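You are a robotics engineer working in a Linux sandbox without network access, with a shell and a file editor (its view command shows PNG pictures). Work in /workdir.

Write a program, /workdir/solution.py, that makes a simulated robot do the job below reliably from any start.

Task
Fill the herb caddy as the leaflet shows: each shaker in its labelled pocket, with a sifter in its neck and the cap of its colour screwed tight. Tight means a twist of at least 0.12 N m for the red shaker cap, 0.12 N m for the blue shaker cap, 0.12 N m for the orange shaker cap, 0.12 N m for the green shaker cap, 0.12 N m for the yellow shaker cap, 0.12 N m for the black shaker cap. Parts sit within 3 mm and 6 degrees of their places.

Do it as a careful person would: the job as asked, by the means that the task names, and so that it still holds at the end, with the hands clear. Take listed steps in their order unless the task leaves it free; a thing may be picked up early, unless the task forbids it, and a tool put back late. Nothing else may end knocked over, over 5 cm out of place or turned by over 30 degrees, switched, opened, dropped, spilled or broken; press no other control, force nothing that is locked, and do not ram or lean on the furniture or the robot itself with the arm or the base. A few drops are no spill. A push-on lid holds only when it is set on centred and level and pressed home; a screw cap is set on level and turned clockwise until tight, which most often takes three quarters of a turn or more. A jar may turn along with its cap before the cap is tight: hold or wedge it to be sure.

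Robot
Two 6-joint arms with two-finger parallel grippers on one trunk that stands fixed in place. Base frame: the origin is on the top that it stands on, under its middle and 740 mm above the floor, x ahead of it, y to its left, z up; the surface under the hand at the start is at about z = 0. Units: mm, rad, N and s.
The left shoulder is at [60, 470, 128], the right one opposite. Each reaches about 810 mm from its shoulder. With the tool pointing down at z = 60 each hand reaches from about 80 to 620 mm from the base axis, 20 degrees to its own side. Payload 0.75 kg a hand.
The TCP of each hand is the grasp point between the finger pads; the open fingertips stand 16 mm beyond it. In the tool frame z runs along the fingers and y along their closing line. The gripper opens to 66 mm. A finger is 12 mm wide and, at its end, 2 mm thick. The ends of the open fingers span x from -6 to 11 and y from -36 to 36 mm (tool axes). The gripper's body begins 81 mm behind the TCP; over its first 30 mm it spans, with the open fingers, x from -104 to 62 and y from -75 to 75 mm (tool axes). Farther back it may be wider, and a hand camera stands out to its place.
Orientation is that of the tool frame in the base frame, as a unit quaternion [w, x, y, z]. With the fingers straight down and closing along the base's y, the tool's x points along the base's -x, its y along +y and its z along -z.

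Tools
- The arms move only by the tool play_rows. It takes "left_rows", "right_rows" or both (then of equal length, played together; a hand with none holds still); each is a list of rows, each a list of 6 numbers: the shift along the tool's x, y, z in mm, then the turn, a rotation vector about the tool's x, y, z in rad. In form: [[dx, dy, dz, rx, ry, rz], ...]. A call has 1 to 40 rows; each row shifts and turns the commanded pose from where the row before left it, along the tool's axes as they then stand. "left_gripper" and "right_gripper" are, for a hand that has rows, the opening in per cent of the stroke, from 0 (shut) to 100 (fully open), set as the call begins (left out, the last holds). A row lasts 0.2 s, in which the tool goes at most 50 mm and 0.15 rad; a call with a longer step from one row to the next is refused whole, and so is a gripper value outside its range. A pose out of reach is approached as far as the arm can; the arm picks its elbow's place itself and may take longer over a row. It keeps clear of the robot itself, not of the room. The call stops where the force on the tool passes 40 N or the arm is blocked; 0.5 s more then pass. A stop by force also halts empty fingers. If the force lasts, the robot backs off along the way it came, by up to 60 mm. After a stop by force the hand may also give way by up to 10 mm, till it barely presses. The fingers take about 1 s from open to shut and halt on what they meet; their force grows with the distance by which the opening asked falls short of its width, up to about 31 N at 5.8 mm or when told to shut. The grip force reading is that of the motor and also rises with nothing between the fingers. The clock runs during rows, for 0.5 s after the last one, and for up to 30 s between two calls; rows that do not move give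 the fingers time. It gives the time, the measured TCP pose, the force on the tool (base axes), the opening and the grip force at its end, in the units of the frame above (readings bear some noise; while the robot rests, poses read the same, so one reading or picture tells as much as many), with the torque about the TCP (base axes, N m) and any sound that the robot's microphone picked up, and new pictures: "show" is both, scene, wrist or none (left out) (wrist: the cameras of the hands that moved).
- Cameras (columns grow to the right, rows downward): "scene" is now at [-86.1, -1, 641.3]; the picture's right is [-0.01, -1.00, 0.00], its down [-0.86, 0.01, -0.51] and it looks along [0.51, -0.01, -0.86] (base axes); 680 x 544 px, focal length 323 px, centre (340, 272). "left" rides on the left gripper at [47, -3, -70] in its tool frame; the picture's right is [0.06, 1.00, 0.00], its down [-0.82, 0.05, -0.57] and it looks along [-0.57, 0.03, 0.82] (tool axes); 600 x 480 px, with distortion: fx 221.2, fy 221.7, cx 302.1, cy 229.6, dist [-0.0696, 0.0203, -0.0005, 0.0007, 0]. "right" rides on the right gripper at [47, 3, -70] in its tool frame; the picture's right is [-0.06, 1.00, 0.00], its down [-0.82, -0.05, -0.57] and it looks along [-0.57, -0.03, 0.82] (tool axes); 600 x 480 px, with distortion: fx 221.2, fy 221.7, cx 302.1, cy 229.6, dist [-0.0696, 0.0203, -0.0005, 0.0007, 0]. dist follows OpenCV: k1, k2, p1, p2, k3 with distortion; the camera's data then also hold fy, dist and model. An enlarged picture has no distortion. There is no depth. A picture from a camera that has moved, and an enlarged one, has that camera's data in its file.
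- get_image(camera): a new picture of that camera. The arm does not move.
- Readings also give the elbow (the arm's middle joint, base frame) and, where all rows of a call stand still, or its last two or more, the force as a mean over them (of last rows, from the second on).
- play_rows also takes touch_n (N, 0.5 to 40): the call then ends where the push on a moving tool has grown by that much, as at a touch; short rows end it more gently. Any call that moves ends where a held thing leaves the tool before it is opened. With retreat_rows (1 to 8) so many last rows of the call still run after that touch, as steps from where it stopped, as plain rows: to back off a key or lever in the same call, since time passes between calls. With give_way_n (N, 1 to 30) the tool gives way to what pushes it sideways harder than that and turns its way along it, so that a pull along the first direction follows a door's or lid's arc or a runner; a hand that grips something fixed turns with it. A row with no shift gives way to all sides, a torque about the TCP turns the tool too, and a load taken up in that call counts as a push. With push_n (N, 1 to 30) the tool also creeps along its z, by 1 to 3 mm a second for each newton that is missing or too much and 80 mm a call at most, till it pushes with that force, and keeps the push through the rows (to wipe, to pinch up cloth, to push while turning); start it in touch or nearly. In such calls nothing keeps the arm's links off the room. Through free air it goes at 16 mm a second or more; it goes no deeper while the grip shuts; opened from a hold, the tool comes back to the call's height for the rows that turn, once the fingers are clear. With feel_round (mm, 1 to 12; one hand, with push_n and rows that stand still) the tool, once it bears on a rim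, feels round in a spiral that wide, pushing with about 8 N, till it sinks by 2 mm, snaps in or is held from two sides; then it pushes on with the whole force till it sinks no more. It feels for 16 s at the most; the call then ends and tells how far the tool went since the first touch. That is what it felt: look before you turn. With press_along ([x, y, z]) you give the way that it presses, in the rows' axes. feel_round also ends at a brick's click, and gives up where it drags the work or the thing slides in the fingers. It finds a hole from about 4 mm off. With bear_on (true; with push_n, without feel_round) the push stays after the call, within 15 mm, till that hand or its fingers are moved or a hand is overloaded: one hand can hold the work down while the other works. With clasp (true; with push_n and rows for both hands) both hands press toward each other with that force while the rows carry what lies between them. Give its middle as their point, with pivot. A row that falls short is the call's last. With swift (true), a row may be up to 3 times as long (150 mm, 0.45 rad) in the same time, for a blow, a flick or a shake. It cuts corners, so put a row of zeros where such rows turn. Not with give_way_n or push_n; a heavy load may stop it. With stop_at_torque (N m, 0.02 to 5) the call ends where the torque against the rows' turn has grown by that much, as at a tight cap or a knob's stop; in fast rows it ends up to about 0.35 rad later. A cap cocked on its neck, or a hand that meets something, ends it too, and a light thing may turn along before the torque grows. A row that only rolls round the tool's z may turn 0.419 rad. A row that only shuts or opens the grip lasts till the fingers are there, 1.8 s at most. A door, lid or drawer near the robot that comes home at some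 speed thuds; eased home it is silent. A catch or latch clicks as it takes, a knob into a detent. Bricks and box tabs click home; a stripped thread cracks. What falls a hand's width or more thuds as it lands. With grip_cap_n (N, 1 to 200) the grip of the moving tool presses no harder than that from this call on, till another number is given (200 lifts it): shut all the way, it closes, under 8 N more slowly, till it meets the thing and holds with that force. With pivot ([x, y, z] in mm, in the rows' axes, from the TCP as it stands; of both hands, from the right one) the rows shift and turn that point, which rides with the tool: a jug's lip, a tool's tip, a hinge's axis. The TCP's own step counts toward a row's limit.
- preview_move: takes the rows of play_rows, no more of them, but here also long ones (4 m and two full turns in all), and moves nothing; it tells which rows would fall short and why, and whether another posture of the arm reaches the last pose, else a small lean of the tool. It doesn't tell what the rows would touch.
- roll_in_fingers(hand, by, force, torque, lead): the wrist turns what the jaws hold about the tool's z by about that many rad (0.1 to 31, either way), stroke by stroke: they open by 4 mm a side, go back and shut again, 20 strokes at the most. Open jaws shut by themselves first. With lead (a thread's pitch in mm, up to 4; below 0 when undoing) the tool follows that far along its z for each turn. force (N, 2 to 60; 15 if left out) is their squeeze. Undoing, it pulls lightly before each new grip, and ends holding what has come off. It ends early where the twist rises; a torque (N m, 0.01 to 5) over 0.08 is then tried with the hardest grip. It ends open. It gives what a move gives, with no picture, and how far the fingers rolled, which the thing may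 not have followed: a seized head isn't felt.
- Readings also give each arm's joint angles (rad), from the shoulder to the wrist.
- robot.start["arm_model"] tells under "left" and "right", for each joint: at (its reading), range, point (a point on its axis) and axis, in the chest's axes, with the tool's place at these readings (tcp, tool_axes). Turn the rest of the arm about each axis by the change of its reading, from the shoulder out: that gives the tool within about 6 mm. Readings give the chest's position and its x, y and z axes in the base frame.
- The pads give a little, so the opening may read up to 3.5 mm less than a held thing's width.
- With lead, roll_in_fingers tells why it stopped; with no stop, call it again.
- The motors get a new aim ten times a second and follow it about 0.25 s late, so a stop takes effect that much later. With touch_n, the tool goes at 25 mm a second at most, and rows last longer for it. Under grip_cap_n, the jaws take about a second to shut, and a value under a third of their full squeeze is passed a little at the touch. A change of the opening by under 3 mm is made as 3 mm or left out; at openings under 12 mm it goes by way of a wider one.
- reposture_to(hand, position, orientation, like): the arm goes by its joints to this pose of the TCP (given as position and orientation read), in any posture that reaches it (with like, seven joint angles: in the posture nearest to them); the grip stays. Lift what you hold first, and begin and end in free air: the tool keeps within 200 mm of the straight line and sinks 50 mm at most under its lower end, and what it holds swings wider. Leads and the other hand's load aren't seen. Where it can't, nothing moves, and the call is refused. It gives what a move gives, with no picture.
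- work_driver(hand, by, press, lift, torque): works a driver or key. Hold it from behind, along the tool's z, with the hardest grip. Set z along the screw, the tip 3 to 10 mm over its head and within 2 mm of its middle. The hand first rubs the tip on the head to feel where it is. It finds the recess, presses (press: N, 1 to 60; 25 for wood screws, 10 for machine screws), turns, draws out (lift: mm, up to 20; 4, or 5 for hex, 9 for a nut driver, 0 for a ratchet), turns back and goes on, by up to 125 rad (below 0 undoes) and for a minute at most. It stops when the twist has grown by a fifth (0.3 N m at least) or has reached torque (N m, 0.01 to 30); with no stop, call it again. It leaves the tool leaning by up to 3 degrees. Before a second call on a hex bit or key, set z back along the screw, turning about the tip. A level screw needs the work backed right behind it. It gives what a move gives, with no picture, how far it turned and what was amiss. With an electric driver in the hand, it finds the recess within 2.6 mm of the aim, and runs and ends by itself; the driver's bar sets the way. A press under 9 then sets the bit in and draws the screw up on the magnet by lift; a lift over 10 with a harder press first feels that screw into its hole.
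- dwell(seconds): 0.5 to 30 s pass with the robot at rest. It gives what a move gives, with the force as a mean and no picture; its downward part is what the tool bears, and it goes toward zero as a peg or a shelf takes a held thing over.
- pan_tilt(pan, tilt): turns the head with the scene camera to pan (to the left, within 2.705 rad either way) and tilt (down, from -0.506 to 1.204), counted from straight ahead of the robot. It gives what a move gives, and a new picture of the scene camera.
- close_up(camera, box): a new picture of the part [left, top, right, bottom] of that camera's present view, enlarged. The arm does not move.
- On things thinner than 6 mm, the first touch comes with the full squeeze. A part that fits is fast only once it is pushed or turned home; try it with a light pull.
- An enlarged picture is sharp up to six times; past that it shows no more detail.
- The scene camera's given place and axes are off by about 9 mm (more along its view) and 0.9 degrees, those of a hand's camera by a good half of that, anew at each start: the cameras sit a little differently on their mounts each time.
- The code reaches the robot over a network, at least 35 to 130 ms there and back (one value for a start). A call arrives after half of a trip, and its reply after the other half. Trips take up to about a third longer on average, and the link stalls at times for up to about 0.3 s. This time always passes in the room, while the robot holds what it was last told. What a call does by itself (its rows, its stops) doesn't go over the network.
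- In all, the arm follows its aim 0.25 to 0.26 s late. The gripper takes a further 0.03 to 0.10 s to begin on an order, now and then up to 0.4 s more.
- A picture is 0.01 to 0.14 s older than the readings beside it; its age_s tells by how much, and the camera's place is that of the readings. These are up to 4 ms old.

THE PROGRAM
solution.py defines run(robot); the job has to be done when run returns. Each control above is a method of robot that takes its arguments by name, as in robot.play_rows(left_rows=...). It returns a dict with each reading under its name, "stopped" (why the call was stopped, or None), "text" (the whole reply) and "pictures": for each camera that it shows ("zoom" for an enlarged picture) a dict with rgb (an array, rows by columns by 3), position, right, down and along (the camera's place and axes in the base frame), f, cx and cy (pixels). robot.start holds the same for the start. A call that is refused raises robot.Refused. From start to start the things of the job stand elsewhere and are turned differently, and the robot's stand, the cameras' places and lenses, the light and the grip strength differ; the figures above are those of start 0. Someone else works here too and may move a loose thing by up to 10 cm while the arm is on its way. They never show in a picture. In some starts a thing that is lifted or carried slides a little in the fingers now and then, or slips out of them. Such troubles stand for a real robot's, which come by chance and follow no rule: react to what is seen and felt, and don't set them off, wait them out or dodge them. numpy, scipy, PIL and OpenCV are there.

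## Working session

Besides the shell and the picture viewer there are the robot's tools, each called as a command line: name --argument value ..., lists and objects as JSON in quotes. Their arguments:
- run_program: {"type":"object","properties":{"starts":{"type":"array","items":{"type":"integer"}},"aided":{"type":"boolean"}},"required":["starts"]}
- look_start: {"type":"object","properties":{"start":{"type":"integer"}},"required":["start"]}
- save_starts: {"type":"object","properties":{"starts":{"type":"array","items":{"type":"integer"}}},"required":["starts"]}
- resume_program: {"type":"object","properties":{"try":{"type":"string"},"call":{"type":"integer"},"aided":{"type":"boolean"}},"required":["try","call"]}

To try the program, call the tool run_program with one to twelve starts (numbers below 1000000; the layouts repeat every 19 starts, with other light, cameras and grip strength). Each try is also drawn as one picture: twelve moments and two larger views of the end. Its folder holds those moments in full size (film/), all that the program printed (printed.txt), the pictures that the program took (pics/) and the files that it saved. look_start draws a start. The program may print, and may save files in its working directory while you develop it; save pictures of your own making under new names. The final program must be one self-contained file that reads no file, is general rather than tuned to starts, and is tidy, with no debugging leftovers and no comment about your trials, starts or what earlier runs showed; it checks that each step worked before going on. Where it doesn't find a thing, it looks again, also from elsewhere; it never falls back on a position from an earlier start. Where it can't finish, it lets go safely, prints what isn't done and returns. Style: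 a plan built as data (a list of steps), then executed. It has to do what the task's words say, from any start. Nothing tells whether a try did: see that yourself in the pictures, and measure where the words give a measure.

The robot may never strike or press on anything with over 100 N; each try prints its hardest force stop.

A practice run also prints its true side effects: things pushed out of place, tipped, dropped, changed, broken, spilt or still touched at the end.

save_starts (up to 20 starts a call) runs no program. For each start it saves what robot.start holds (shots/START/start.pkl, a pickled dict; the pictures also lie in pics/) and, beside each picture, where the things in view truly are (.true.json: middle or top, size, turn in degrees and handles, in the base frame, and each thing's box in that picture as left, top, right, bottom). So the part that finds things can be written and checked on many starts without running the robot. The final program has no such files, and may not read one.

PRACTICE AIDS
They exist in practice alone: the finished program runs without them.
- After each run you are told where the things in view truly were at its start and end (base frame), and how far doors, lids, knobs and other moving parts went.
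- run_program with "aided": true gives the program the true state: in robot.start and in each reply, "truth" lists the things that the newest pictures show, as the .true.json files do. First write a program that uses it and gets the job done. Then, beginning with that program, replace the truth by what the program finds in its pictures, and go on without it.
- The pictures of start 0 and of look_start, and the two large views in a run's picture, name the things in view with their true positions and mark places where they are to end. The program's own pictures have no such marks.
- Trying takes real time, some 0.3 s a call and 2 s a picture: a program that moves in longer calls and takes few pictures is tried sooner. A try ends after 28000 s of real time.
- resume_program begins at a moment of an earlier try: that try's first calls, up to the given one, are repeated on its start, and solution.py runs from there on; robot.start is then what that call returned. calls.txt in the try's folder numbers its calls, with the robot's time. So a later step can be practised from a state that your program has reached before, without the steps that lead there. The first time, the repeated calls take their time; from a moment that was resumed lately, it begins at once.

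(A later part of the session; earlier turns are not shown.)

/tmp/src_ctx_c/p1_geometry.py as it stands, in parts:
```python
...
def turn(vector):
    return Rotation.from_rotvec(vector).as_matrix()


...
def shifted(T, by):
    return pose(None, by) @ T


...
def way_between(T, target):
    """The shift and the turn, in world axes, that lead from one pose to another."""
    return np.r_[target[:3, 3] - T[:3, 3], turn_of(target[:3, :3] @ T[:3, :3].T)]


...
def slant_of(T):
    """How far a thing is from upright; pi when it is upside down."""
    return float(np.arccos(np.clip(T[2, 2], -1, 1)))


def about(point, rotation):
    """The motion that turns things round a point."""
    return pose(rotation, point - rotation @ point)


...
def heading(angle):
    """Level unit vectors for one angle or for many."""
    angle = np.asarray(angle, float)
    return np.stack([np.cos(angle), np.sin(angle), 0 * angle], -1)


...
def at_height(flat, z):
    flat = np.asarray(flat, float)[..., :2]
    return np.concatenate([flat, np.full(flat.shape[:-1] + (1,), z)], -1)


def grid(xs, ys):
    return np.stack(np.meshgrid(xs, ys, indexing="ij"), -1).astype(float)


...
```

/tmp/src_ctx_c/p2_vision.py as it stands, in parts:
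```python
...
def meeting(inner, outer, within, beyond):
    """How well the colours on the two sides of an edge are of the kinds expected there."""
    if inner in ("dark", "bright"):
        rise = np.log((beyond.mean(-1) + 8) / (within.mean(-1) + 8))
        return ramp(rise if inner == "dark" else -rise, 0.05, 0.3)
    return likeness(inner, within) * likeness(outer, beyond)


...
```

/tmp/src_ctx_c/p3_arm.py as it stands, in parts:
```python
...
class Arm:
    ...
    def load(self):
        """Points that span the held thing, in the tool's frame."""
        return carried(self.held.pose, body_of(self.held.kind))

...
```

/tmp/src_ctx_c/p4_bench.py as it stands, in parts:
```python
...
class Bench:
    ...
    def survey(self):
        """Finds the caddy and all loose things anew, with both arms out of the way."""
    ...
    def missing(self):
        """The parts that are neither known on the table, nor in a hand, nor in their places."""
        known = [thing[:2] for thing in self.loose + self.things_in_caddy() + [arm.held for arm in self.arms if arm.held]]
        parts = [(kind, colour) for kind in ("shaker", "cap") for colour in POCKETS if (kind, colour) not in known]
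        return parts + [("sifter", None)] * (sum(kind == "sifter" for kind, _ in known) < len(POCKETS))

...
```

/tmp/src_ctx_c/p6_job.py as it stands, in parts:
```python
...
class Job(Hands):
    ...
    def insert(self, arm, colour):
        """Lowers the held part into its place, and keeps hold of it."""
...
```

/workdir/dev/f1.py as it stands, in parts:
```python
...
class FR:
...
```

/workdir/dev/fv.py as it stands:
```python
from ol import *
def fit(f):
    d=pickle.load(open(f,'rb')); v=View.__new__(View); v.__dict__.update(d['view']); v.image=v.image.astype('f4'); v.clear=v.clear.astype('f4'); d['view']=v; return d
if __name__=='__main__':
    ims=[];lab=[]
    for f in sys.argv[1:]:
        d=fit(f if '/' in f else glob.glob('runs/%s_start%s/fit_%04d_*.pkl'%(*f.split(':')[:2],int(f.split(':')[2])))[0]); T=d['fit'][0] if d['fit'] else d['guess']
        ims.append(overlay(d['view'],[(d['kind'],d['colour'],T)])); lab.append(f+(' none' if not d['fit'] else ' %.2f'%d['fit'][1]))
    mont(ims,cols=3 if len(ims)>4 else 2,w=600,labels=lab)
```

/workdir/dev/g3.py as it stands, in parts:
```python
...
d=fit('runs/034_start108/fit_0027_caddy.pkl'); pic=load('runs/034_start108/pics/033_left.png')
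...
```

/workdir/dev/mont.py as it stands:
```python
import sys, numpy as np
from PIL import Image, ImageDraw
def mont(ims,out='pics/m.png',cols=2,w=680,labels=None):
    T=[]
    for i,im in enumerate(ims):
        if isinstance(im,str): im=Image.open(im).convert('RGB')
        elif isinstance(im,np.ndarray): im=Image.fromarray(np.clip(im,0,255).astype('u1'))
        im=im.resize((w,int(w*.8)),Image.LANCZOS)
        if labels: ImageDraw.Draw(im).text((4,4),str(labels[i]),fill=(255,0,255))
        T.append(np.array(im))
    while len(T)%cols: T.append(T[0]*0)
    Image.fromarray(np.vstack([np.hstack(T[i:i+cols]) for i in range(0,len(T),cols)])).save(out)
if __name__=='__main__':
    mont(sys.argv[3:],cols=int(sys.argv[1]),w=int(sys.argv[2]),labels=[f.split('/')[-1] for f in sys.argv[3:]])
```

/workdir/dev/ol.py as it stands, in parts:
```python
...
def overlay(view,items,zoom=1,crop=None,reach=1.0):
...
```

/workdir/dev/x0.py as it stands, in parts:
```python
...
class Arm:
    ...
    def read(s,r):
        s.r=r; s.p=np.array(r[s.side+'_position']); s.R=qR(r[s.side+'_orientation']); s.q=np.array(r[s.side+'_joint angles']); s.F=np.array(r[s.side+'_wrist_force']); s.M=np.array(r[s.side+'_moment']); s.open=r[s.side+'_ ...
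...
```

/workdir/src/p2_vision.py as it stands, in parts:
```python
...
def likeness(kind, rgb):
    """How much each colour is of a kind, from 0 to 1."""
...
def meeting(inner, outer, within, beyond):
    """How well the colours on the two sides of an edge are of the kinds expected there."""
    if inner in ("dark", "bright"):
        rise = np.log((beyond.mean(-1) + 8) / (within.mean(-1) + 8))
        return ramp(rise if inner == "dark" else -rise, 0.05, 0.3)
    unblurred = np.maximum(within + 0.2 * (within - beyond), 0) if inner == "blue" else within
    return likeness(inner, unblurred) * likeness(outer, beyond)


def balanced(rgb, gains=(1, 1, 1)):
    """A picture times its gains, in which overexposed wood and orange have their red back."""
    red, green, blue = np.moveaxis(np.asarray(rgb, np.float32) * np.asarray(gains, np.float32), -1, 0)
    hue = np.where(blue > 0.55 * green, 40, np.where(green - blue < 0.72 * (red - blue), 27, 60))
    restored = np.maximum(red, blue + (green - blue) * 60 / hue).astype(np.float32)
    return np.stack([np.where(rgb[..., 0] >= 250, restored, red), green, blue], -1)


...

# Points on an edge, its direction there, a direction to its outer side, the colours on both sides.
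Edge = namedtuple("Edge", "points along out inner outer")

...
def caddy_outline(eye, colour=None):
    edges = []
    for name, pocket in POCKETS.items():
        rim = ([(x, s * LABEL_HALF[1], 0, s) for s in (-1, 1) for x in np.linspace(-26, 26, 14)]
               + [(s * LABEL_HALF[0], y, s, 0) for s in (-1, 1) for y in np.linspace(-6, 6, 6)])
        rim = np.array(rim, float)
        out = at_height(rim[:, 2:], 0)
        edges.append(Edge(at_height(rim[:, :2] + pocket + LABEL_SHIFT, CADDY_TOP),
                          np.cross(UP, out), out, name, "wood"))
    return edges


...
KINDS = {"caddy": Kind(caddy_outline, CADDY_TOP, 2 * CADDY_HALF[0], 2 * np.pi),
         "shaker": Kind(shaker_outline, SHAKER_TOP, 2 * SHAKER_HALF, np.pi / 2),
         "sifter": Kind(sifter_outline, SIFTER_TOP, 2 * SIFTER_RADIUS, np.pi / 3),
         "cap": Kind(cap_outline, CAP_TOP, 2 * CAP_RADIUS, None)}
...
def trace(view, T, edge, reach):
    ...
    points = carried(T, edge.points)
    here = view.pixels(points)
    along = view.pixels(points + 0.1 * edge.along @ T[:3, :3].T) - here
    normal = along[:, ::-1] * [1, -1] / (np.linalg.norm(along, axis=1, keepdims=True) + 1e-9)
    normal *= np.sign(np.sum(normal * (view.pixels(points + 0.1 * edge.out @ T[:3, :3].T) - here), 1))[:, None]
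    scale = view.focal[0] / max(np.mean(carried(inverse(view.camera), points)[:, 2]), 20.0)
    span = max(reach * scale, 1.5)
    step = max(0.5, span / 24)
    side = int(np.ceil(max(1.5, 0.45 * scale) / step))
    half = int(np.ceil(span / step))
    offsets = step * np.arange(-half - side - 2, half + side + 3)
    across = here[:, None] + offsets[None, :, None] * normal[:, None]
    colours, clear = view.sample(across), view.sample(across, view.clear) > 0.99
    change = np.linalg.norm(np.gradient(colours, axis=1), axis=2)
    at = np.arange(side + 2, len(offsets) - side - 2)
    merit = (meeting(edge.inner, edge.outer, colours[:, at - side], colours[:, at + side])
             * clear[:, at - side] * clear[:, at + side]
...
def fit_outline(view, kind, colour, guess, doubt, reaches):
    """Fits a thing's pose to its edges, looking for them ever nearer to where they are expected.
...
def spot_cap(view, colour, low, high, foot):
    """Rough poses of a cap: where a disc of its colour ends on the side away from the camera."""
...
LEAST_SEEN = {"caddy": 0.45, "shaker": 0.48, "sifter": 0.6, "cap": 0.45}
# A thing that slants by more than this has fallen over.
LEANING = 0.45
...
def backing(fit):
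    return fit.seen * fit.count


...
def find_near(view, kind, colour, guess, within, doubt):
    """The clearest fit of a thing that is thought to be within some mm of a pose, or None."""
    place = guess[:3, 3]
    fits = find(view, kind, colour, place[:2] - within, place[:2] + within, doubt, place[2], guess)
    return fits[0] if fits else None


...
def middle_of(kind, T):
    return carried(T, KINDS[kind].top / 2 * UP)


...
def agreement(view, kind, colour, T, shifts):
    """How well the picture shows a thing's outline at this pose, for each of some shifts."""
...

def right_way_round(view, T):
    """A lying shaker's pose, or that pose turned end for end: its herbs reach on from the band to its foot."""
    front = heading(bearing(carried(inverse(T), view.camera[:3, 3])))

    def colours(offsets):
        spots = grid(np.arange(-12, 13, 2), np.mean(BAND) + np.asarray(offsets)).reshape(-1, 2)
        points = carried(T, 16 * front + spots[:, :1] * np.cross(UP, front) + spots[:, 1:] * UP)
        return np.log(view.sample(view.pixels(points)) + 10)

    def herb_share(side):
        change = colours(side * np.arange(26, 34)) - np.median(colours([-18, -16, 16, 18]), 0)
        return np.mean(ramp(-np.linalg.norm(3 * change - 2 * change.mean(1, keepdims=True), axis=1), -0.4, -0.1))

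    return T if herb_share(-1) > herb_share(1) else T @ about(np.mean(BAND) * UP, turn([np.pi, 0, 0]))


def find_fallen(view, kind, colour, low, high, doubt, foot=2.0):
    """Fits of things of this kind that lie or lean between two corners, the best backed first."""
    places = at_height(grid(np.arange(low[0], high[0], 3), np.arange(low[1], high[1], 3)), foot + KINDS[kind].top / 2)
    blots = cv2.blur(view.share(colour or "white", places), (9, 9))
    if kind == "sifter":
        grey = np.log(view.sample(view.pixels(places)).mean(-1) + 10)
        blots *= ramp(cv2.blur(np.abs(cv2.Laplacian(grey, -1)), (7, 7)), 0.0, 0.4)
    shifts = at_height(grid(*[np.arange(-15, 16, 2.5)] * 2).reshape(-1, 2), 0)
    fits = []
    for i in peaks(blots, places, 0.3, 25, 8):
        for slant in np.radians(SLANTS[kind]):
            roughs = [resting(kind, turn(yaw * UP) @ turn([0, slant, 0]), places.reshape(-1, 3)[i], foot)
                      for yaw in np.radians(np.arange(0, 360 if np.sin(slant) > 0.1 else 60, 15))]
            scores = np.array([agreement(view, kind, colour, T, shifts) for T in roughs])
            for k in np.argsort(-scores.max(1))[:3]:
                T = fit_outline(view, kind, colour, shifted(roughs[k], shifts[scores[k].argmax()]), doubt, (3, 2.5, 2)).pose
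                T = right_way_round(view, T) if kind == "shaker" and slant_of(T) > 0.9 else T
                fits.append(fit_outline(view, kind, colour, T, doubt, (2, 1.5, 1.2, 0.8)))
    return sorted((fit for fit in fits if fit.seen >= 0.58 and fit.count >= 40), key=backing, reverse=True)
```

```bash
cd /workdir && cat dev/rep.py | head -30; cat dev/f2.py | head -30; ls runs/034_start100/pics | head -30 | tr '\n' ' '; ls runs | tr '\n' ' '; ls runs/034_start100 | grep -v fit_ | tr '\n' ' '; cat runs/034_start100/pics/003_*.json | head -c 600
```

```text
import sys,re,glob
for d in sys.argv[1:]:
    L=open(d+'/out.txt').read().split('\n'); print('==',d)
    for l in L:
        if 'see ' in l and 'NONE' not in l and 'not' not in l: continue
        if l.startswith(('    check_caddy','    check_held')): continue
        print(l.replace('np.True_','T').replace('np.False_','F').replace("'",'').replace('np.float64',''))
from ol import *
ims=[];lab=[]
for d in sorted(glob.glob('shots/*'),key=lambda s:int(s.split('/')[1])):
    st=pickle.load(open(d+'/start.pkl','rb')); p=st['pictures']['scene']; rgb=np.asarray(p['rgb'])
    g=balance_of(rgb); v=View(p,camera_pose(p),np.ones(3))
    G=at_height(grid(np.arange(30,170,4),np.r_[np.arange(-280,-80,4),np.arange(80,280,4)]),0); c=v.sample(v.pixels(G)).reshape(-1,3)
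    print(d,g,np.median(c,0),np.median(c,0)*g,'p98',np.percentile(c,98,0))
    if (np.median(c,0)*g)[0]>225: ims.append(rgb); lab.append(d)
mont(ims[:6],cols=3,w=600,labels=lab)
000_left.json 000_left.png 000_right.json 000_right.png 000_scene.json 000_scene.png 006_scene.json 006_scene.png 007_zoom.json 007_zoom.png 008_zoom.json 008_zoom.png 009_zoom.json 009_zoom.png 012_right.json 012_right.png 014_right.json 014_right.png 017_right.json 017_right.png 019_right.json 019_right.png 022_right.json 022_right.png 024_right.json 024_right.png 027_right.json 027_right.png 029_right.json 029_right.png 002_start2 003_start2 004_start0 004_start1 004_start9 005_start1 006_start4 007_start4 009_start0 009_start2 009_start3 010_start0 011_start1 012_start3 013_start3 014_start3 015_start3 016_start3 017_start3 018_start3 019_start3 020_start3 021_start3 021_start6 022_start12 022_start3 022_start6 022_start9 023_start3 023_start6 024_start0 024_start4 024_start6 024_start9 025_start0 025_start1 025_start2 025_start3 025_start4 025_start5 026_start0 026_start12 026_start3 026_start4 026_start9 027_start9 028_start9 029_start9 030_start0 030_start1 030_start10 030_start5 030_start7 030_start8 031_start2 032_start2 033_start0 033_start5 033_start7 034_start100 034_start101 034_start102 034_start103 034_start104 034_start105 034_start106 034_start107 034_start108 034_start109 034_start110 034_start111 035_start102 036_start102 037_start102 calls.txt film film.png joints.pkl moves.txt out.txt pics printed.txt solution.py state_01.pkl state_02.pkl state_03.pkl state_04.pkl state_05.pkl state_06.pkl state_07.pkl state_08.pkl state_09.pkl state_10.pkl state_11.pkl state_12.pkl state_13.pkl state_14.pkl state_15.pkl state_16.pkl state_17.pkl state_18.pkl state_19.pkl state_20.pkl state_21.pkl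 state_22.pkl state_end.pkl cat: 'runs/034_start100/pics/003_*.json': No such file or directory
```

```bash
cd /workdir && sed -i 's/np.where(rgb\[..., 0\] >= 250, restored, red)/np.where(rgb[..., 0] >= 244, restored, red)/' src/p2_vision.py && cat > dev/s1.py <<'P'
# offline regression of the first survey
from f1 import *
def job(d):
    sc=[f for f in sorted(glob.glob(d+'/pics/*_scene.png'))[1:2]]
    if not sc: return ''
    n=int(sc[0].split('/')[-1][:3]); zs=[d+'/pics/%03d_zoom.png'%(n+k) for k in(1,2,3)]
    if not all(map(os.path.exists,zs)): return ''
    r=FR(); r.start=pickle.load(open('runs/034_start100/state_04.pkl','rb'))['start']
    r.get_image=lambda camera:{'pictures':{'scene':load(sc[0])}}; it=iter(zs); r.close_up=lambda camera,box:{'pictures':{'zoom':load(next(it))}}
    b=Job(r); b.park=lambda a:None; S=[]
    global find
    inner=find
    def f(view,kind,colour,*a,**k):
        x=inner(view,kind,colour,*a,**k); S.extend((kind,colour,q) for q in x); return x
    find=f; t0=time.time()
    try: b.survey()
    finally: find=inner
    seen={k:min([q.seen for t in b.loose for kk,c,q in S if q.pose is t.pose and kk==k] or [0]) for k in('shaker','sifter','cap')}
    return '%s caddy %.2f  min %s  missing %s fallen %s %.0fs'%(d[5:],S[0][2].seen,' '.join('%.2f'%x for x in seen.values()),b.missing(),[(t.kind,t.colour) for t in b.loose if slant_of(t.pose)>.2],time.time()-t0)
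if __name__=='__main__':
    from multiprocessing import Pool
    ds=[d for p in sys.argv[1:] for d in sorted(glob.glob('runs/%s_*'%p))]
    for r in Pool(2).map(job,ds): print(r)
P
python3 dev/s1.py 034 026 030 > /tmp/a.txt; sed -i 's/side = int(np.ceil(max(1.5, 0.45 \* scale) \/ step))/side = int(np.ceil(max(2.0, 0.45 * scale) \/ step))/' src/p2_vision.py; python3 dev/s1.py 034 026 030 > /tmp/b.txt; paste /tmp/a.txt <(cut -d' ' -f2- /tmp/b.txt); python3 dev/g3.py | head -8
```

```text
[0.86 0.83 0.83]
(np.float64(0.8425925925925926), 182)
green 1.0 -0.1199111134018271 [ 90.43 173.6   87.59] [230.7  197.53 128.94] 1.0 1.0 [117.58   0.5    0.68]
red 0.95 -0.24688346077057471 [205.13  94.95  83.59] [234.58 202.36 140.19] 0.82 1.0 [5.08 0.59 0.8 ]
orange 0.725 -0.427709225324205 [267.23 169.7   88.48] [239.43 210.42 151.17] 0.74 1.0 [27.14  0.66  1.05]
yellow 0.4 -0.06206454165868961 [0. 0. 0.] [0. 0. 0.] 0.38 0.42 [0. 0. 0.]
black 1.0 -0.4539762146057671 [84.17 82.77 84.14] [240.42 210.81 150.83] 1.0 1.0 [244.85   0.05   0.34]
blue 0.7 -0.12680332587114682 [100.57 143.52 199.83] [235.73 209.59 157.85] 0.68 1.0 [213.59   0.49   0.78]multiprocessing.pool.RemoteTraceback: 
"""
Traceback (most recent call last):
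  File "/workdir/dev/s1.py", line 19, in job
    return '%s caddy %.2f  min %s  missing %s fallen %s %.0fs'%(d[5:],S[0][2].seen,' '.join('%.2f'%x for x in seen.values()),b.missing(),[(t.kind,t.colour) for t in b.loose if slant_of(t.pose)>.2],time.time()-t0)
                                                                      ~^^^
IndexError: list index out of range
"""

The above exception was the direct cause of the following exception:

Traceback (most recent call last):
  File "/workdir/dev/s1.py", line 23, in <module>
    for r in Pool(2).map(job,ds): print(r)
             ~~~~~~~~~~~^^^^^^^^
IndexError: list index out of range
multiprocessing.pool.RemoteTraceback: 
"""
Traceback (most recent call last):
  File "/workdir/dev/s1.py", line 19, in job
    return '%s caddy %.2f  min %s  missing %s fallen %s %.0fs'%(d[5:],S[0][2].seen,' '.join('%.2f'%x for x in seen.values()),b.missing(),[(t.kind,t.colour) for t in b.loose if slant_of(t.pose)>.2],time.time()-t0)
                                                                      ~^^^
IndexError: list index out of range
"""

The above exception was the direct cause of the following exception:

Traceback (most recent call last):
  File "/workdir/dev/s1.py", line 23, in <module>
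    for r in Pool(2).map(job,ds): print(r)
             ~~~~~~~~~~~^^^^^^^^
IndexError: list index out of range
```

```bash
cd /workdir && sed -i 's/^    global find$/    import ol/; s/^    find=f; t0/    ol.find=f; t0/; s/finally: find=inner/finally: ol.find=inner/' dev/s1.py && python3 dev/s1.py 034 026 030 > /tmp/b.txt; sed -i 's/max(2.0, 0.45 \* scale) \/ step/max(1.5, 0.45 * scale) \/ step/' src/p2_vision.py; python3 dev/s1.py 034 026 030 > /tmp/a.txt;  paste /tmp/a.txt <(cut -d' ' -f2- /tmp/b.txt)
```

```text
034_start100 caddy 1.00  min 0.78 0.82 0.77  missing [] fallen [] 8s	caddy 1.00  min 0.72 0.81 0.74  missing [] fallen [] 8s
034_start101 caddy 1.00  min 0.85 0.94 0.75  missing [] fallen [] 8s	caddy 1.00  min 0.85 0.94 0.78  missing [] fallen [] 8s
034_start102 caddy 1.00  min 0.79 0.93 0.73  missing [] fallen [] 8s	caddy 1.00  min 0.78 0.93 0.74  missing [] fallen [] 8s
034_start103 caddy 1.00  min 0.79 0.94 0.78  missing [] fallen [] 8s	caddy 1.00  min 0.78 0.91 0.72  missing [] fallen [] 8s
034_start104 caddy 1.00  min 0.75 0.91 0.76  missing [] fallen [] 8s	caddy 0.99  min 0.77 0.91 0.78  missing [] fallen [] 8s
034_start105 caddy 1.00  min 0.80 0.93 0.78  missing [] fallen [] 8s	caddy 1.00  min 0.73 0.91 0.76  missing [] fallen [] 8s
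034_start106 caddy 1.00  min 0.85 0.93 0.81  missing [] fallen [] 8s	caddy 0.99  min 0.77 0.90 0.83  missing [] fallen [] 8s
034_start107 caddy 1.00  min 0.75 0.93 0.66  missing [] fallen [] 24s	caddy 1.00  min 0.75 0.91 0.70  missing [] fallen [] 8s
034_start108 caddy 1.00  min 0.82 0.94 0.76  missing [] fallen [] 8s	caddy 1.00  min 0.83 0.91 0.69  missing [] fallen [] 27s
034_start109 caddy 1.00  min 0.84 0.93 0.78  missing [] fallen [] 8s	caddy 1.00  min 0.83 0.93 0.68  missing [] fallen [] 25s
034_start110 caddy 1.00  min 0.84 0.93 0.77  missing [] fallen [] 8s	caddy 1.00  min 0.86 0.93 0.82  missing [] fallen [] 9s
034_start111 caddy 1.00  min 0.79 0.93 0.81  missing [] fallen [] 8s	caddy 0.98  min 0.77 0.94 0.79  missing [] fallen [] 8s
026_start0 caddy 1.00  min 0.82 0.91 0.75  missing [] fallen [] 8s	caddy 1.00  min 0.77 0.92 0.73  missing [] fallen [] 9s
026_start12 caddy 1.00  min 0.76 0.89 0.72  missing [] fallen [] 8s	caddy 1.00  min 0.74 0.90 0.79  missing [] fallen [] 8s
026_start3 caddy 1.00  min 0.85 0.94 0.68  missing [] fallen [] 23s	caddy 1.00  min 0.83 0.94 0.75  missing [] fallen [] 8s
026_start4 caddy 1.00  min 0.82 0.93 0.78  missing [] fallen [] 8s	caddy 0.99  min 0.77 0.94 0.81  missing [] fallen [] 8s
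026_start9 caddy 1.00  min 0.84 0.78 0.75  missing [] fallen [] 8s	caddy 1.00  min 0.79 0.77 0.71  missing [] fallen [] 8s
030_start0 caddy 1.00  min 0.81 0.91 0.80  missing [] fallen [] 8s	caddy 1.00  min 0.78 0.92 0.64  missing [] fallen [] 27s
030_start1 caddy 1.00  min 0.78 0.92 0.80  missing [] fallen [] 8s	caddy 0.98  min 0.77 0.94 0.82  missing [] fallen [] 8s
030_start10 caddy 1.00  min 0.81 0.91 0.85  missing [] fallen [('cap', 'black')] 26s	caddy 1.00  min 0.82 0.91 0.84  missing [] fallen [('cap', 'black')] 27s
030_start5 caddy 1.00  min 0.77 0.85 0.78  missing [] fallen [] 8s	caddy 1.00  min 0.73 0.79 0.80  missing [] fallen [] 8s
030_start7 caddy 1.00  min 0.73 0.95 0.76  missing [] fallen [] 7s	caddy 0.98  min 0.72 0.95 0.80  missing [] fallen [] 8s
030_start8 caddy 1.00  min 0.75 0.91 0.82  missing [] fallen [] 8s	caddy 0.95  min 0.73 0.93 0.86  missing [] fallen [] 8s
```

```bash
cd /workdir && cat dev/sub.py; python3 - <<'P'
import sys; sys.path.insert(0,'dev')
def sub(f,a,b,n=1):
    s=open(f).read(); assert s.count(a)>=1,(f,a); assert n!=1 or s.count(a)==1,(f,a,s.count(a)); open(f,'w').write(s.replace(a,b))
v='src/p2_vision.py'
sub(v,'''    unblurred = np.maximum(within + 0.2 * (within - beyond), 0) if inner == "blue" else within
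    return likeness(inner, unblurred) * likeness(outer, beyond)
''','''    return likeness(inner, within) * likeness(outer, beyond)
''')
sub(v,'''# Points on an edge, its direction there, a direction to its outer side, the colours on both sides.
Edge = namedtuple("Edge", "points along out inner outer")''','''# Points on an edge, its direction there, a direction to its outer side, the colours on both sides,
# and how many pixels from the edge these are read at least.
Edge = namedtuple("Edge", "points along out inner outer margin", defaults=[1.5])''')
sub(v,'np.cross(UP, out), out, name, "wood"))','np.cross(UP, out), out, name, "wood", 2.0))')
sub(v,'max(1.5, 0.45 * scale) / step','max(edge.margin, 0.45 * scale) / step')
P
python3 dev/g3.py | head -8; cat > dev/g5.py <<'P'
from s1 import *
import ol
inner=ol.find_fallen
def ff(view,kind,colour,*a):
    x=inner(view,kind,colour,*a); print('fallen',[(middle_of(kind,q.pose).round(),round(np.degrees(slant_of(q.pose))),round(q.seen,2),q.count) for q in x[:3]]); return x
ol.find_fallen=ff
i2=find
def f2(view,kind,colour,*a):
    x=i2(view,kind,colour,*a)
    if (kind,colour)==('cap','black'): print('up',[(middle_of(kind,q.pose).round(),round(q.seen,2),q.count) for q in x[:3]])
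    return x
import s1; s1.find=f2
print(job('runs/030_start10'))
P
python3 dev/g5.py
```

```text
def sub(p,*prs):
    p='/workdir/'+p; s=open(p).read()
    for a,b in zip(prs[::2],prs[1::2]):
        assert a in s,a
        s=s.replace(a,b)
    open(p,'w').write(s)
def between(p,a,b,new):
    p='/workdir/'+p; s=open(p).read(); i=s.index(a); j=s.index(b,i) if b else len(s)
    open(p,'w').write(s[:i]+new+s[j:])
[0.86 0.83 0.83]
(np.float64(0.8518518518518519), 184)
green 1.0 -0.12606713589574323 [ 90.51 173.6   87.61] [230.7  197.44 128.93] 1.0 1.0 [117.5    0.5    0.68]
red 0.9 -0.21872797879302325 [204.73  94.71  83.55] [234.55 202.36 140.12] 0.83 1.0 [5.06 0.59 0.8 ]
orange 0.7 -0.45625824854300734 [267.15 169.78  88.28] [239.43 210.44 151.18] 0.75 1.0 [27.08  0.67  1.05]
yellow 0.4 -0.06856303285058625 [0. 0. 0.] [0. 0. 0.] 0.38 0.42 [0. 0. 0.]
black 1.0 -0.4416192264541551 [84.02 82.58 84.33] [240.43 210.83 150.83] 1.0 1.0 [242.75   0.05   0.34]
blue 0.525 -0.09843280949763256 [100.17 143.53 199.8 ] [235.79 209.65 158.03] 0.68 1.0 [213.46   0.5    0.78]
up []
up []
up [(array([ 332., -314.,   14.]), np.float64(0.79), 90)]
030_start10 caddy 1.00  min 0.82 0.93 0.79  missing [] fallen [] 8s
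```

```bash
cd /workdir && diff -r /tmp/src_ctx_c src | head -80
```

```text
diff -r /tmp/src_ctx_c/p2_vision.py src/p2_vision.py
45a46,53
> def balanced(rgb, gains=(1, 1, 1)):
>     """A picture times its gains, in which overexposed wood and orange have their red back."""
>     red, green, blue = np.moveaxis(np.asarray(rgb, np.float32) * np.asarray(gains, np.float32), -1, 0)
>     hue = np.where(blue > 0.55 * green, 40, np.where(green - blue < 0.72 * (red - blue), 27, 60))
>     restored = np.maximum(red, blue + (green - blue) * 60 / hue).astype(np.float32)
>     return np.stack([np.where(rgb[..., 0] >= 244, restored, red), green, blue], -1)
> 
> 
48c56
<     some = rgb[::4, ::4].astype(np.float32)
---
>     some = balanced(rgb[::4, ::4])
50c58
<     wood = (hue > 20) & (hue < 70) & (saturation > 0.1) & (saturation < 0.55) & (value > 0.3) & (value < 0.97)
---
>     wood = (hue > 20) & (hue < 70) & (saturation > 0.1) & (saturation < 0.55) & (value > 0.3) & (some[..., 1] < 250)
63,65c71,72
<         raw = np.asarray(picture["rgb"], np.float32)
<         self.image = raw * np.asarray(gains, np.float32)
<         glare = ramp(raw.min(2, keepdims=True), 205, 240)
---
>         self.image = balanced(picture["rgb"], gains)
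>         glare = ramp(picture["rgb"].min(2, keepdims=True).astype(np.float32), 205, 240)
128,129c135,137
< # Points on an edge, its direction there, a direction to its outer side, the colours on both sides.
< Edge = namedtuple("Edge", "points along out inner outer")
---
> # Points on an edge, its direction there, a direction to its outer side, the colours on both sides,
> # and how many pixels from the edge these are read at least.
> Edge = namedtuple("Edge", "points along out inner outer margin", defaults=[1.5])
174c182
<                           np.cross(UP, out), out, name, "wood"))
---
>                           np.cross(UP, out), out, name, "wood", 2.0))
285c293
<     side = int(np.ceil(max(1.5, 0.45 * scale) / step))
---
>     side = int(np.ceil(max(edge.margin, 0.45 * scale) / step))
```

```bash
cd /workdir && cat > dev/g5.py <<'P'
from s1 import *
import ol,s1
co=ol.caddy_outline
ol.KINDS['caddy']=ol.KINDS['caddy']._replace(outline=lambda e,c=None:[x._replace(margin=1.5) for x in co(e,c)])
inner=ol.find_fallen
def ff(view,kind,colour,*a):
    x=inner(view,kind,colour,*a); print('fallen',[(middle_of(kind,q.pose).round(),round(np.degrees(slant_of(q.pose))),round(q.seen,2),q.count) for q in x[:3]]); return x
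ol.find_fallen=ff
i2=find
def f2(view,kind,colour,*a):
    x=i2(view,kind,colour,*a)
    if (kind,colour)==('cap','black'):
        print('up',[(middle_of(kind,q.pose).round(),round(q.seen,2),q.count) for q in x[:3]],[T[:3,3] for T in spot_cap(view,colour,a[0],a[1],2.)])
    return x
s1.find=f2
print(job('runs/030_start10'))
P
python3 dev/g5.py
```

```text
up [] [array([ 436., -250.,    2.]), array([ 386., -230.,    2.])]
up [] [array([128., 484.,   2.]), array([376., 324.,   2.]), array([370., 262.,   2.])]
up [(array([ 332., -314.,   14.]), np.float64(0.72), 83)] [array([ 332., -314.,    2.]), array([ 438., -254.,    2.]), array([ 126., -530.,    2.]), array([ 138., -490.,    2.])]
030_start10 caddy 1.00  min 0.82 0.93 0.72  missing [] fallen [] 8s
```

```bash
cd /workdir && python3 - <<'P'
import sys; sys.path.insert(0,'dev')
from sub import *
v='src/p2_vision.py'
sub(v,'''def right_way_round(view, T):''','''def likeliest(view, kind, colour, roughs, within, step, count):
    """The rough poses that agree best with the picture, each at its best level shift."""
    shifts = at_height(grid(*[np.arange(-within, within + 0.1, step)] * 2).reshape(-1, 2), 0)
    scores = np.array([agreement(view, kind, colour, T, shifts) for T in roughs])
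    return [shifted(roughs[k], shifts[scores[k].argmax()]) for k in np.argsort(-scores.max(1))[:count]]


def find_tipped(view, kind, colour, guess, within, doubt):
    """As find_near; but where that is not clear, the thing is also sought tipped a little to each side."""
    plain = find_near(view, kind, colour, guess, within, doubt)
    if plain is not None and plain.seen >= CLEARLY_SEEN[kind]:
        return plain
    tips = np.vstack([np.zeros(3)] + [slant * heading(np.arange(8) * np.pi / 4) for slant in (0.17, 0.34)])
    roughs = [guess @ about(KINDS[kind].top / 2 * UP, turn(tip)) for tip in tips]
    best = max((fit_outline(view, kind, colour, rough, (3, 3, 3, 0.1, 0.1, 0.15), (2.5, 2, 1.5, 1.2, 1, 0.8))
                for rough in likeliest(view, kind, colour, roughs, within, within / 6, 6)), key=backing)
    return best if best.seen >= CLEARLY_SEEN[kind] and (plain is None or backing(best) > 1.3 * backing(plain)) else plain


def right_way_round(view, T):''',
'''    shifts = at_height(grid(*[np.arange(-15, 16, 2.5)] * 2).reshape(-1, 2), 0)
    fits = []''','''    fits = []''',
'''            scores = np.array([agreement(view, kind, colour, T, shifts) for T in roughs])
            for k in np.argsort(-scores.max(1))[:3]:
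                T = fit_outline(view, kind, colour, shifted(roughs[k], shifts[scores[k].argmax()]), doubt, (3, 2.5, 2)).pose
''','''            for rough in likeliest(view, kind, colour, roughs, 15, 2.5, 3):
                T = fit_outline(view, kind, colour, rough, doubt, (3, 2.5, 2)).pose
''',
'''# A thing that slants by''','''CLEARLY_SEEN = {"shaker": 0.62, "sifter": 0.85, "cap": 0.65}
# A thing that slants by''')
P
cat > dev/g6.py <<'P'
from fv import *
def job(f):
    d=fit(f); t0=time.time(); a=(d['view'],d['kind'],d['colour'],d['guess'],d['within'],d['doubt'])
    if d['within'] in(2,50): return None
    p=find_near(*a); q=find_tipped(*a)
    sh=lambda x:'NONE' if x is None else '%s s%.2f n%d'%((way_between(d['guess'],x.pose)*[1,1,1,57.3,57.3,57.3]).round(1),x.seen,x.count)
    same=(p is None and q is None) or (p is not None and p.seen==q.seen)
    return '%s %s w%d %s %s %.1fs'%(f[14:-4],d['colour'],d['within'],sh(p),'' if same else '-> '+sh(q),time.time()-t0),(None if same else overlay(d['view'],[(d['kind'],d['colour'],q.pose)]))
if __name__=='__main__':
    from multiprocessing import Pool
    R=[r for r in Pool(2).map(job,sorted(f for p in sys.argv[1:] for f in glob.glob(p))) if r]
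    for r in R: print(r[0])
    R=[r for r in R if r[1] is not None]
    if R: mont([r[1] for r in R],cols=4,w=450,labels=[r[0][:22] for r in R])
P
python3 dev/g6.py 'runs/034_*/fit_*'
```

```text
100/fit_0119_shaker red w8 [-0.4  0.3 -5.4  0.5  0.3  0. ] s0.80 n68  0.1s
100/fit_0203_shaker blue w10 [-0.4  0.5 -1.1  0.   0.  -0.1] s0.49 n55 -> [-15.2  -7.1   0.   -8.   14.7   0.2] s0.64 n77 0.2s
100/fit_0205_shaker black w20 [-1.9  0.7  4.3 -0.   0.1 -0.6] s0.61 n68 -> [-3.6  0.5  4.3 -0.  -0.4 -0.3] s0.84 n93 0.9s
100/fit_0223_shaker black w8 [ 0.2  0.4 -0.3  0.6 -0.3  0.6] s0.61 n49  0.4s
100/fit_0243_shaker yellow w8 [-1.4  0.3 -2.9 -0.7  1.  -0.3] s0.83 n63  0.1s
100/fit_0452_cap orange w8 [  2.1  -0.2   2.6   2.1  -3.5 -12.4] s0.97 n74  0.1s
100/fit_0617_cap green w8 [-1.4  0.5 -4.   1.7  0.1  8. ] s0.77 n74  0.1s
100/fit_0770_cap black w10 [ 0.2  2.1  2.6  2.  -1.3 -6.4] s0.71 n70  0.1s
101/fit_0155_shaker green w8 [ 1.7  1.1  2.2 -0.2 -0.5 -0.5] s0.87 n69  0.1s
101/fit_0574_cap red w8 [-3.9 -3.2 -3.6 -0.9 -1.2 -0.1] s0.63 n52 -> [ -2.6  -2.3  -0.9 -10.2  11.2   1.7] s0.88 n57 0.3s
101/fit_0636_cap green w8 [ 1.   1.2 -2.2  1.5  2.6  3.3] s0.73 n61  0.1s
101/fit_0680_cap green w8 [-0.6  0.2  1.7 -0.8 -4.9  1.6] s0.62 n42 -> [  0.7  -0.5   1.8  -6.3 -12.2   0.4] s1.00 n50 0.3s
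101/fit_0692_cap green w8 [-5.   1.9  0.8  9.3 19.9 -0.6] s1.00 n51  0.1s
101/fit_0791_cap green w8 [-2.   1.   2.5  2.9 -0.7 -6.1] s0.74 n57  0.1s
102/fit_0657_cap black w8 [-0.8  0.1 -1.2  0.3  0.1  0.7] s0.73 n72  0.1s
102/fit_0678_cap black w10 NONE  0.3s
102/fit_0694_cap black w10 NONE  0.2s
102/fit_0709_cap black w20 NONE  0.2s
102/fit_0726_cap black w20 NONE  0.2s
102/fit_0806_cap black w20 NONE  0.2s
102/fit_0827_cap black w8 [ 0.2  0.9 -3.8  6.9 -0.5  0.3] s0.97 n34  0.0s
103/fit_0087_shaker red w8 [ 0.4  3.1 -0.6  0.3  0.7 -0.1] s0.81 n65  0.1s
103/fit_0235_shaker yellow w10 [ 0.8  0.8  0.3 -0.   0.  -0.1] s0.58 n64  0.2s
103/fit_0359_sifter None w8 NONE  0.1s
103/fit_0398_cap orange w8 [-3.4  1.9 -3.2 10.1  9.6 -4.8] s0.66 n71  0.1s
103/fit_0405_cap orange w8 [-1.3 -0.  -0.   1.1 -0.9  0.9] s0.49 n38 -> [ -0.1  -2.9   3.4 -15.3  -1.8   1.7] s0.72 n55 0.3s
103/fit_0416_cap orange w8 [ 0.6 -1.   3.3 -0.9  0.3  2.9] s0.59 n44 -> [  1.5  -2.9   5.6 -11.4  -1.2  -2.2] s0.77 n57 0.3s
103/fit_0507_cap red w10 [-0.2  0.6 -5.4 -2.3 -0.6 -5.9] s0.90 n87  0.1s
104/fit_0193_shaker black w8 [ 2.7 -0.2 -1.4 -1.1 -0.8 -0.2] s0.82 n68  0.1s
104/fit_0260_sifter None w8 [-3.7 -0.8 -4.1  0.4 -2.   0.8] s0.68 n65 -> [  3.7   0.9   2.7   4.  -17.8   1.7] s1.00 n93 0.2s
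104/fit_0265_sifter orange w10 NONE -> [  4.3   3.    3.3  13.9 -19.8   1.6] s1.00 n101 0.2s
104/fit_0281_sifter orange w10 NONE -> [  3.7   2.5   1.9  13.4 -19.3   1.4] s0.99 n100 0.2s
104/fit_0588_sifter None w20 NONE  0.2s
104/fit_0590_sifter None w8 NONE  0.2s
104/fit_0603_sifter None w20 NONE  0.2s
105/fit_0124_shaker red w20 NONE  0.1s
106/fit_0214_shaker blue w10 [ 0.3 -0.2 -1.2 -0.1 -0.   0.8] s0.56 n61 -> [-7.9 -4.6 -2.3 -4.5  7.9 -0.5] s0.76 n84 0.2s
106/fit_0224_shaker black w8 [-0.5  0.1 -2.5  0.5  0.3 -1.4] s0.56 n44 -> [ 5.4  1.3 -3.7  1.1 -6.6 -0.9] s0.68 n52 0.4s
106/fit_0238_shaker yellow w20 NONE  0.2s
107/fit_0143_shaker green w10 [ 0.6 -0.1  1.5  0.1  0.   0.2] s0.59 n64 -> [-4.1 -3.1  1.4 -2.9  4.7  0.4] s0.83 n62 0.2s
107/fit_0247_shaker yellow w10 [ 1.3 -0.1 -1.1  0.  -0.1 -0.1] s0.58 n64 -> [ -7.3  -9.3  -0.5 -10.    8.8  -1.1] s0.76 n90 0.2s
107/fit_0572_cap blue w8 [ 0.5 -0.1  0.6 -0.4  0.   1.6] s0.64 n47  0.3s
107/fit_0582_cap blue w8 [-0.3 -4.7 -6.8 -7.7  0.2  5.3] s0.57 n59 -> [ -0.5  -4.7  -8.5 -20.1   2.    1.3] s0.95 n103 0.3s
107/fit_0590_cap blue w8 [ 2.   1.3 -3.1  1.1 -0.2  0.3] s0.54 n42 -> [ 0.2  0.2 -1.  -9.5 10.9 -0.1] s0.95 n74 0.3s
107/fit_0611_cap blue w8 [-5.2 -3.4 -1.6 -1.2 -0.1 -0.1] s0.62 n53 -> [-2.  -1.1  2.2 -7.9 11.8 -6.5] s0.79 n57 0.3s
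107/fit_0743_cap yellow w8 [-2.4  0.6 -3.1 -0.1  1.8 -3.9] s1.00 n49  0.1s
107/fit_0760_cap yellow w8 [-2.8 -1.2  0.5  1.4  1.3 -0.9] s0.68 n50  0.1s
109/fit_0159_shaker blue w8 [-2.9 -1.  -1.1 -1.  -0.2  0.5] s0.91 n68  0.1s
109/fit_0167_shaker blue w10 [ 0.6 -0.   0.5  0.1  0.1 -0.9] s0.60 n64 -> [-14.9  -5.7  -0.2  -6.1  15.9   0.3] s0.76 n91 0.2s
109/fit_0298_sifter None w8 [-0.4 -2.5  1.2  0.3 -0.  -0. ] s0.97 n89  0.1s
109/fit_0357_sifter None w8 [ 0.2 -0.   0.3 -0.3 -0.2  0.5] s0.71 n66 -> [  0.8   0.6   1.8   0.7 -15.3  -0.2] s1.00 n96 0.2s
109/fit_0362_sifter black w10 NONE  0.2s
109/fit_0378_sifter black w10 NONE -> [  2.6  -0.3   3.9  -7.9 -31.    4.1] s0.99 n100 0.2s
109/fit_0393_sifter None w20 NONE  0.2s
109/fit_0406_sifter None w20 NONE  0.2s
109/fit_0481_sifter None w8 [-0.9 -2.   2.9 -1.9 -0.  -0.2] s0.95 n87  0.1s
109/fit_0642_sifter None w8 [-1.  -1.7  0.6 -1.3  1.3  0.1] s0.98 n90  0.1s
109/fit_0660_sifter None w8 [-0.8 -1.6  1.6 -1.1  0.4  0.2] s0.98 n90  0.1s
110/fit_0146_shaker blue w8 [ 1.7 -0.  -3.4  0.  -0.7 -0.1] s0.88 n71  0.1s
110/fit_0158_shaker blue w10 [-0.5  0.7 -0.1 -0.1  0.1 -0.6] s0.65 n72  0.1s
110/fit_0519_cap green w8 [  0.2  -4.1  -5.1 -12.7  -2.6  -0.2] s0.66 n69  0.1s
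110/fit_0598_cap blue w8 [ -2.3  -5.4  -1.3 -16.9   4.5   5.5] s0.76 n82  0.1s
110/fit_0710_cap black w10 [-0.7  2.  -1.4 -0.2 -1.8 10.2] s0.66 n62  0.1s
111/fit_0065_shaker orange w8 [-1.8 -3.2 -0.3 -0.  -0.6  0.3] s0.70 n58  0.2s
111/fit_0155_shaker blue w20 NONE  0.2s
111/fit_0168_shaker blue w20 NONE -> [-5.6  0.6 -0.1  0.1  1.4 -0.4] s0.80 n87 0.2s
111/fit_0236_shaker blue w10 [-0.2  0.1 -0.8 -0.1  0.  -1. ] s0.59 n66 -> [-18.    1.    1.3   0.5  19.1   0.2] s0.75 n90 0.2s
```

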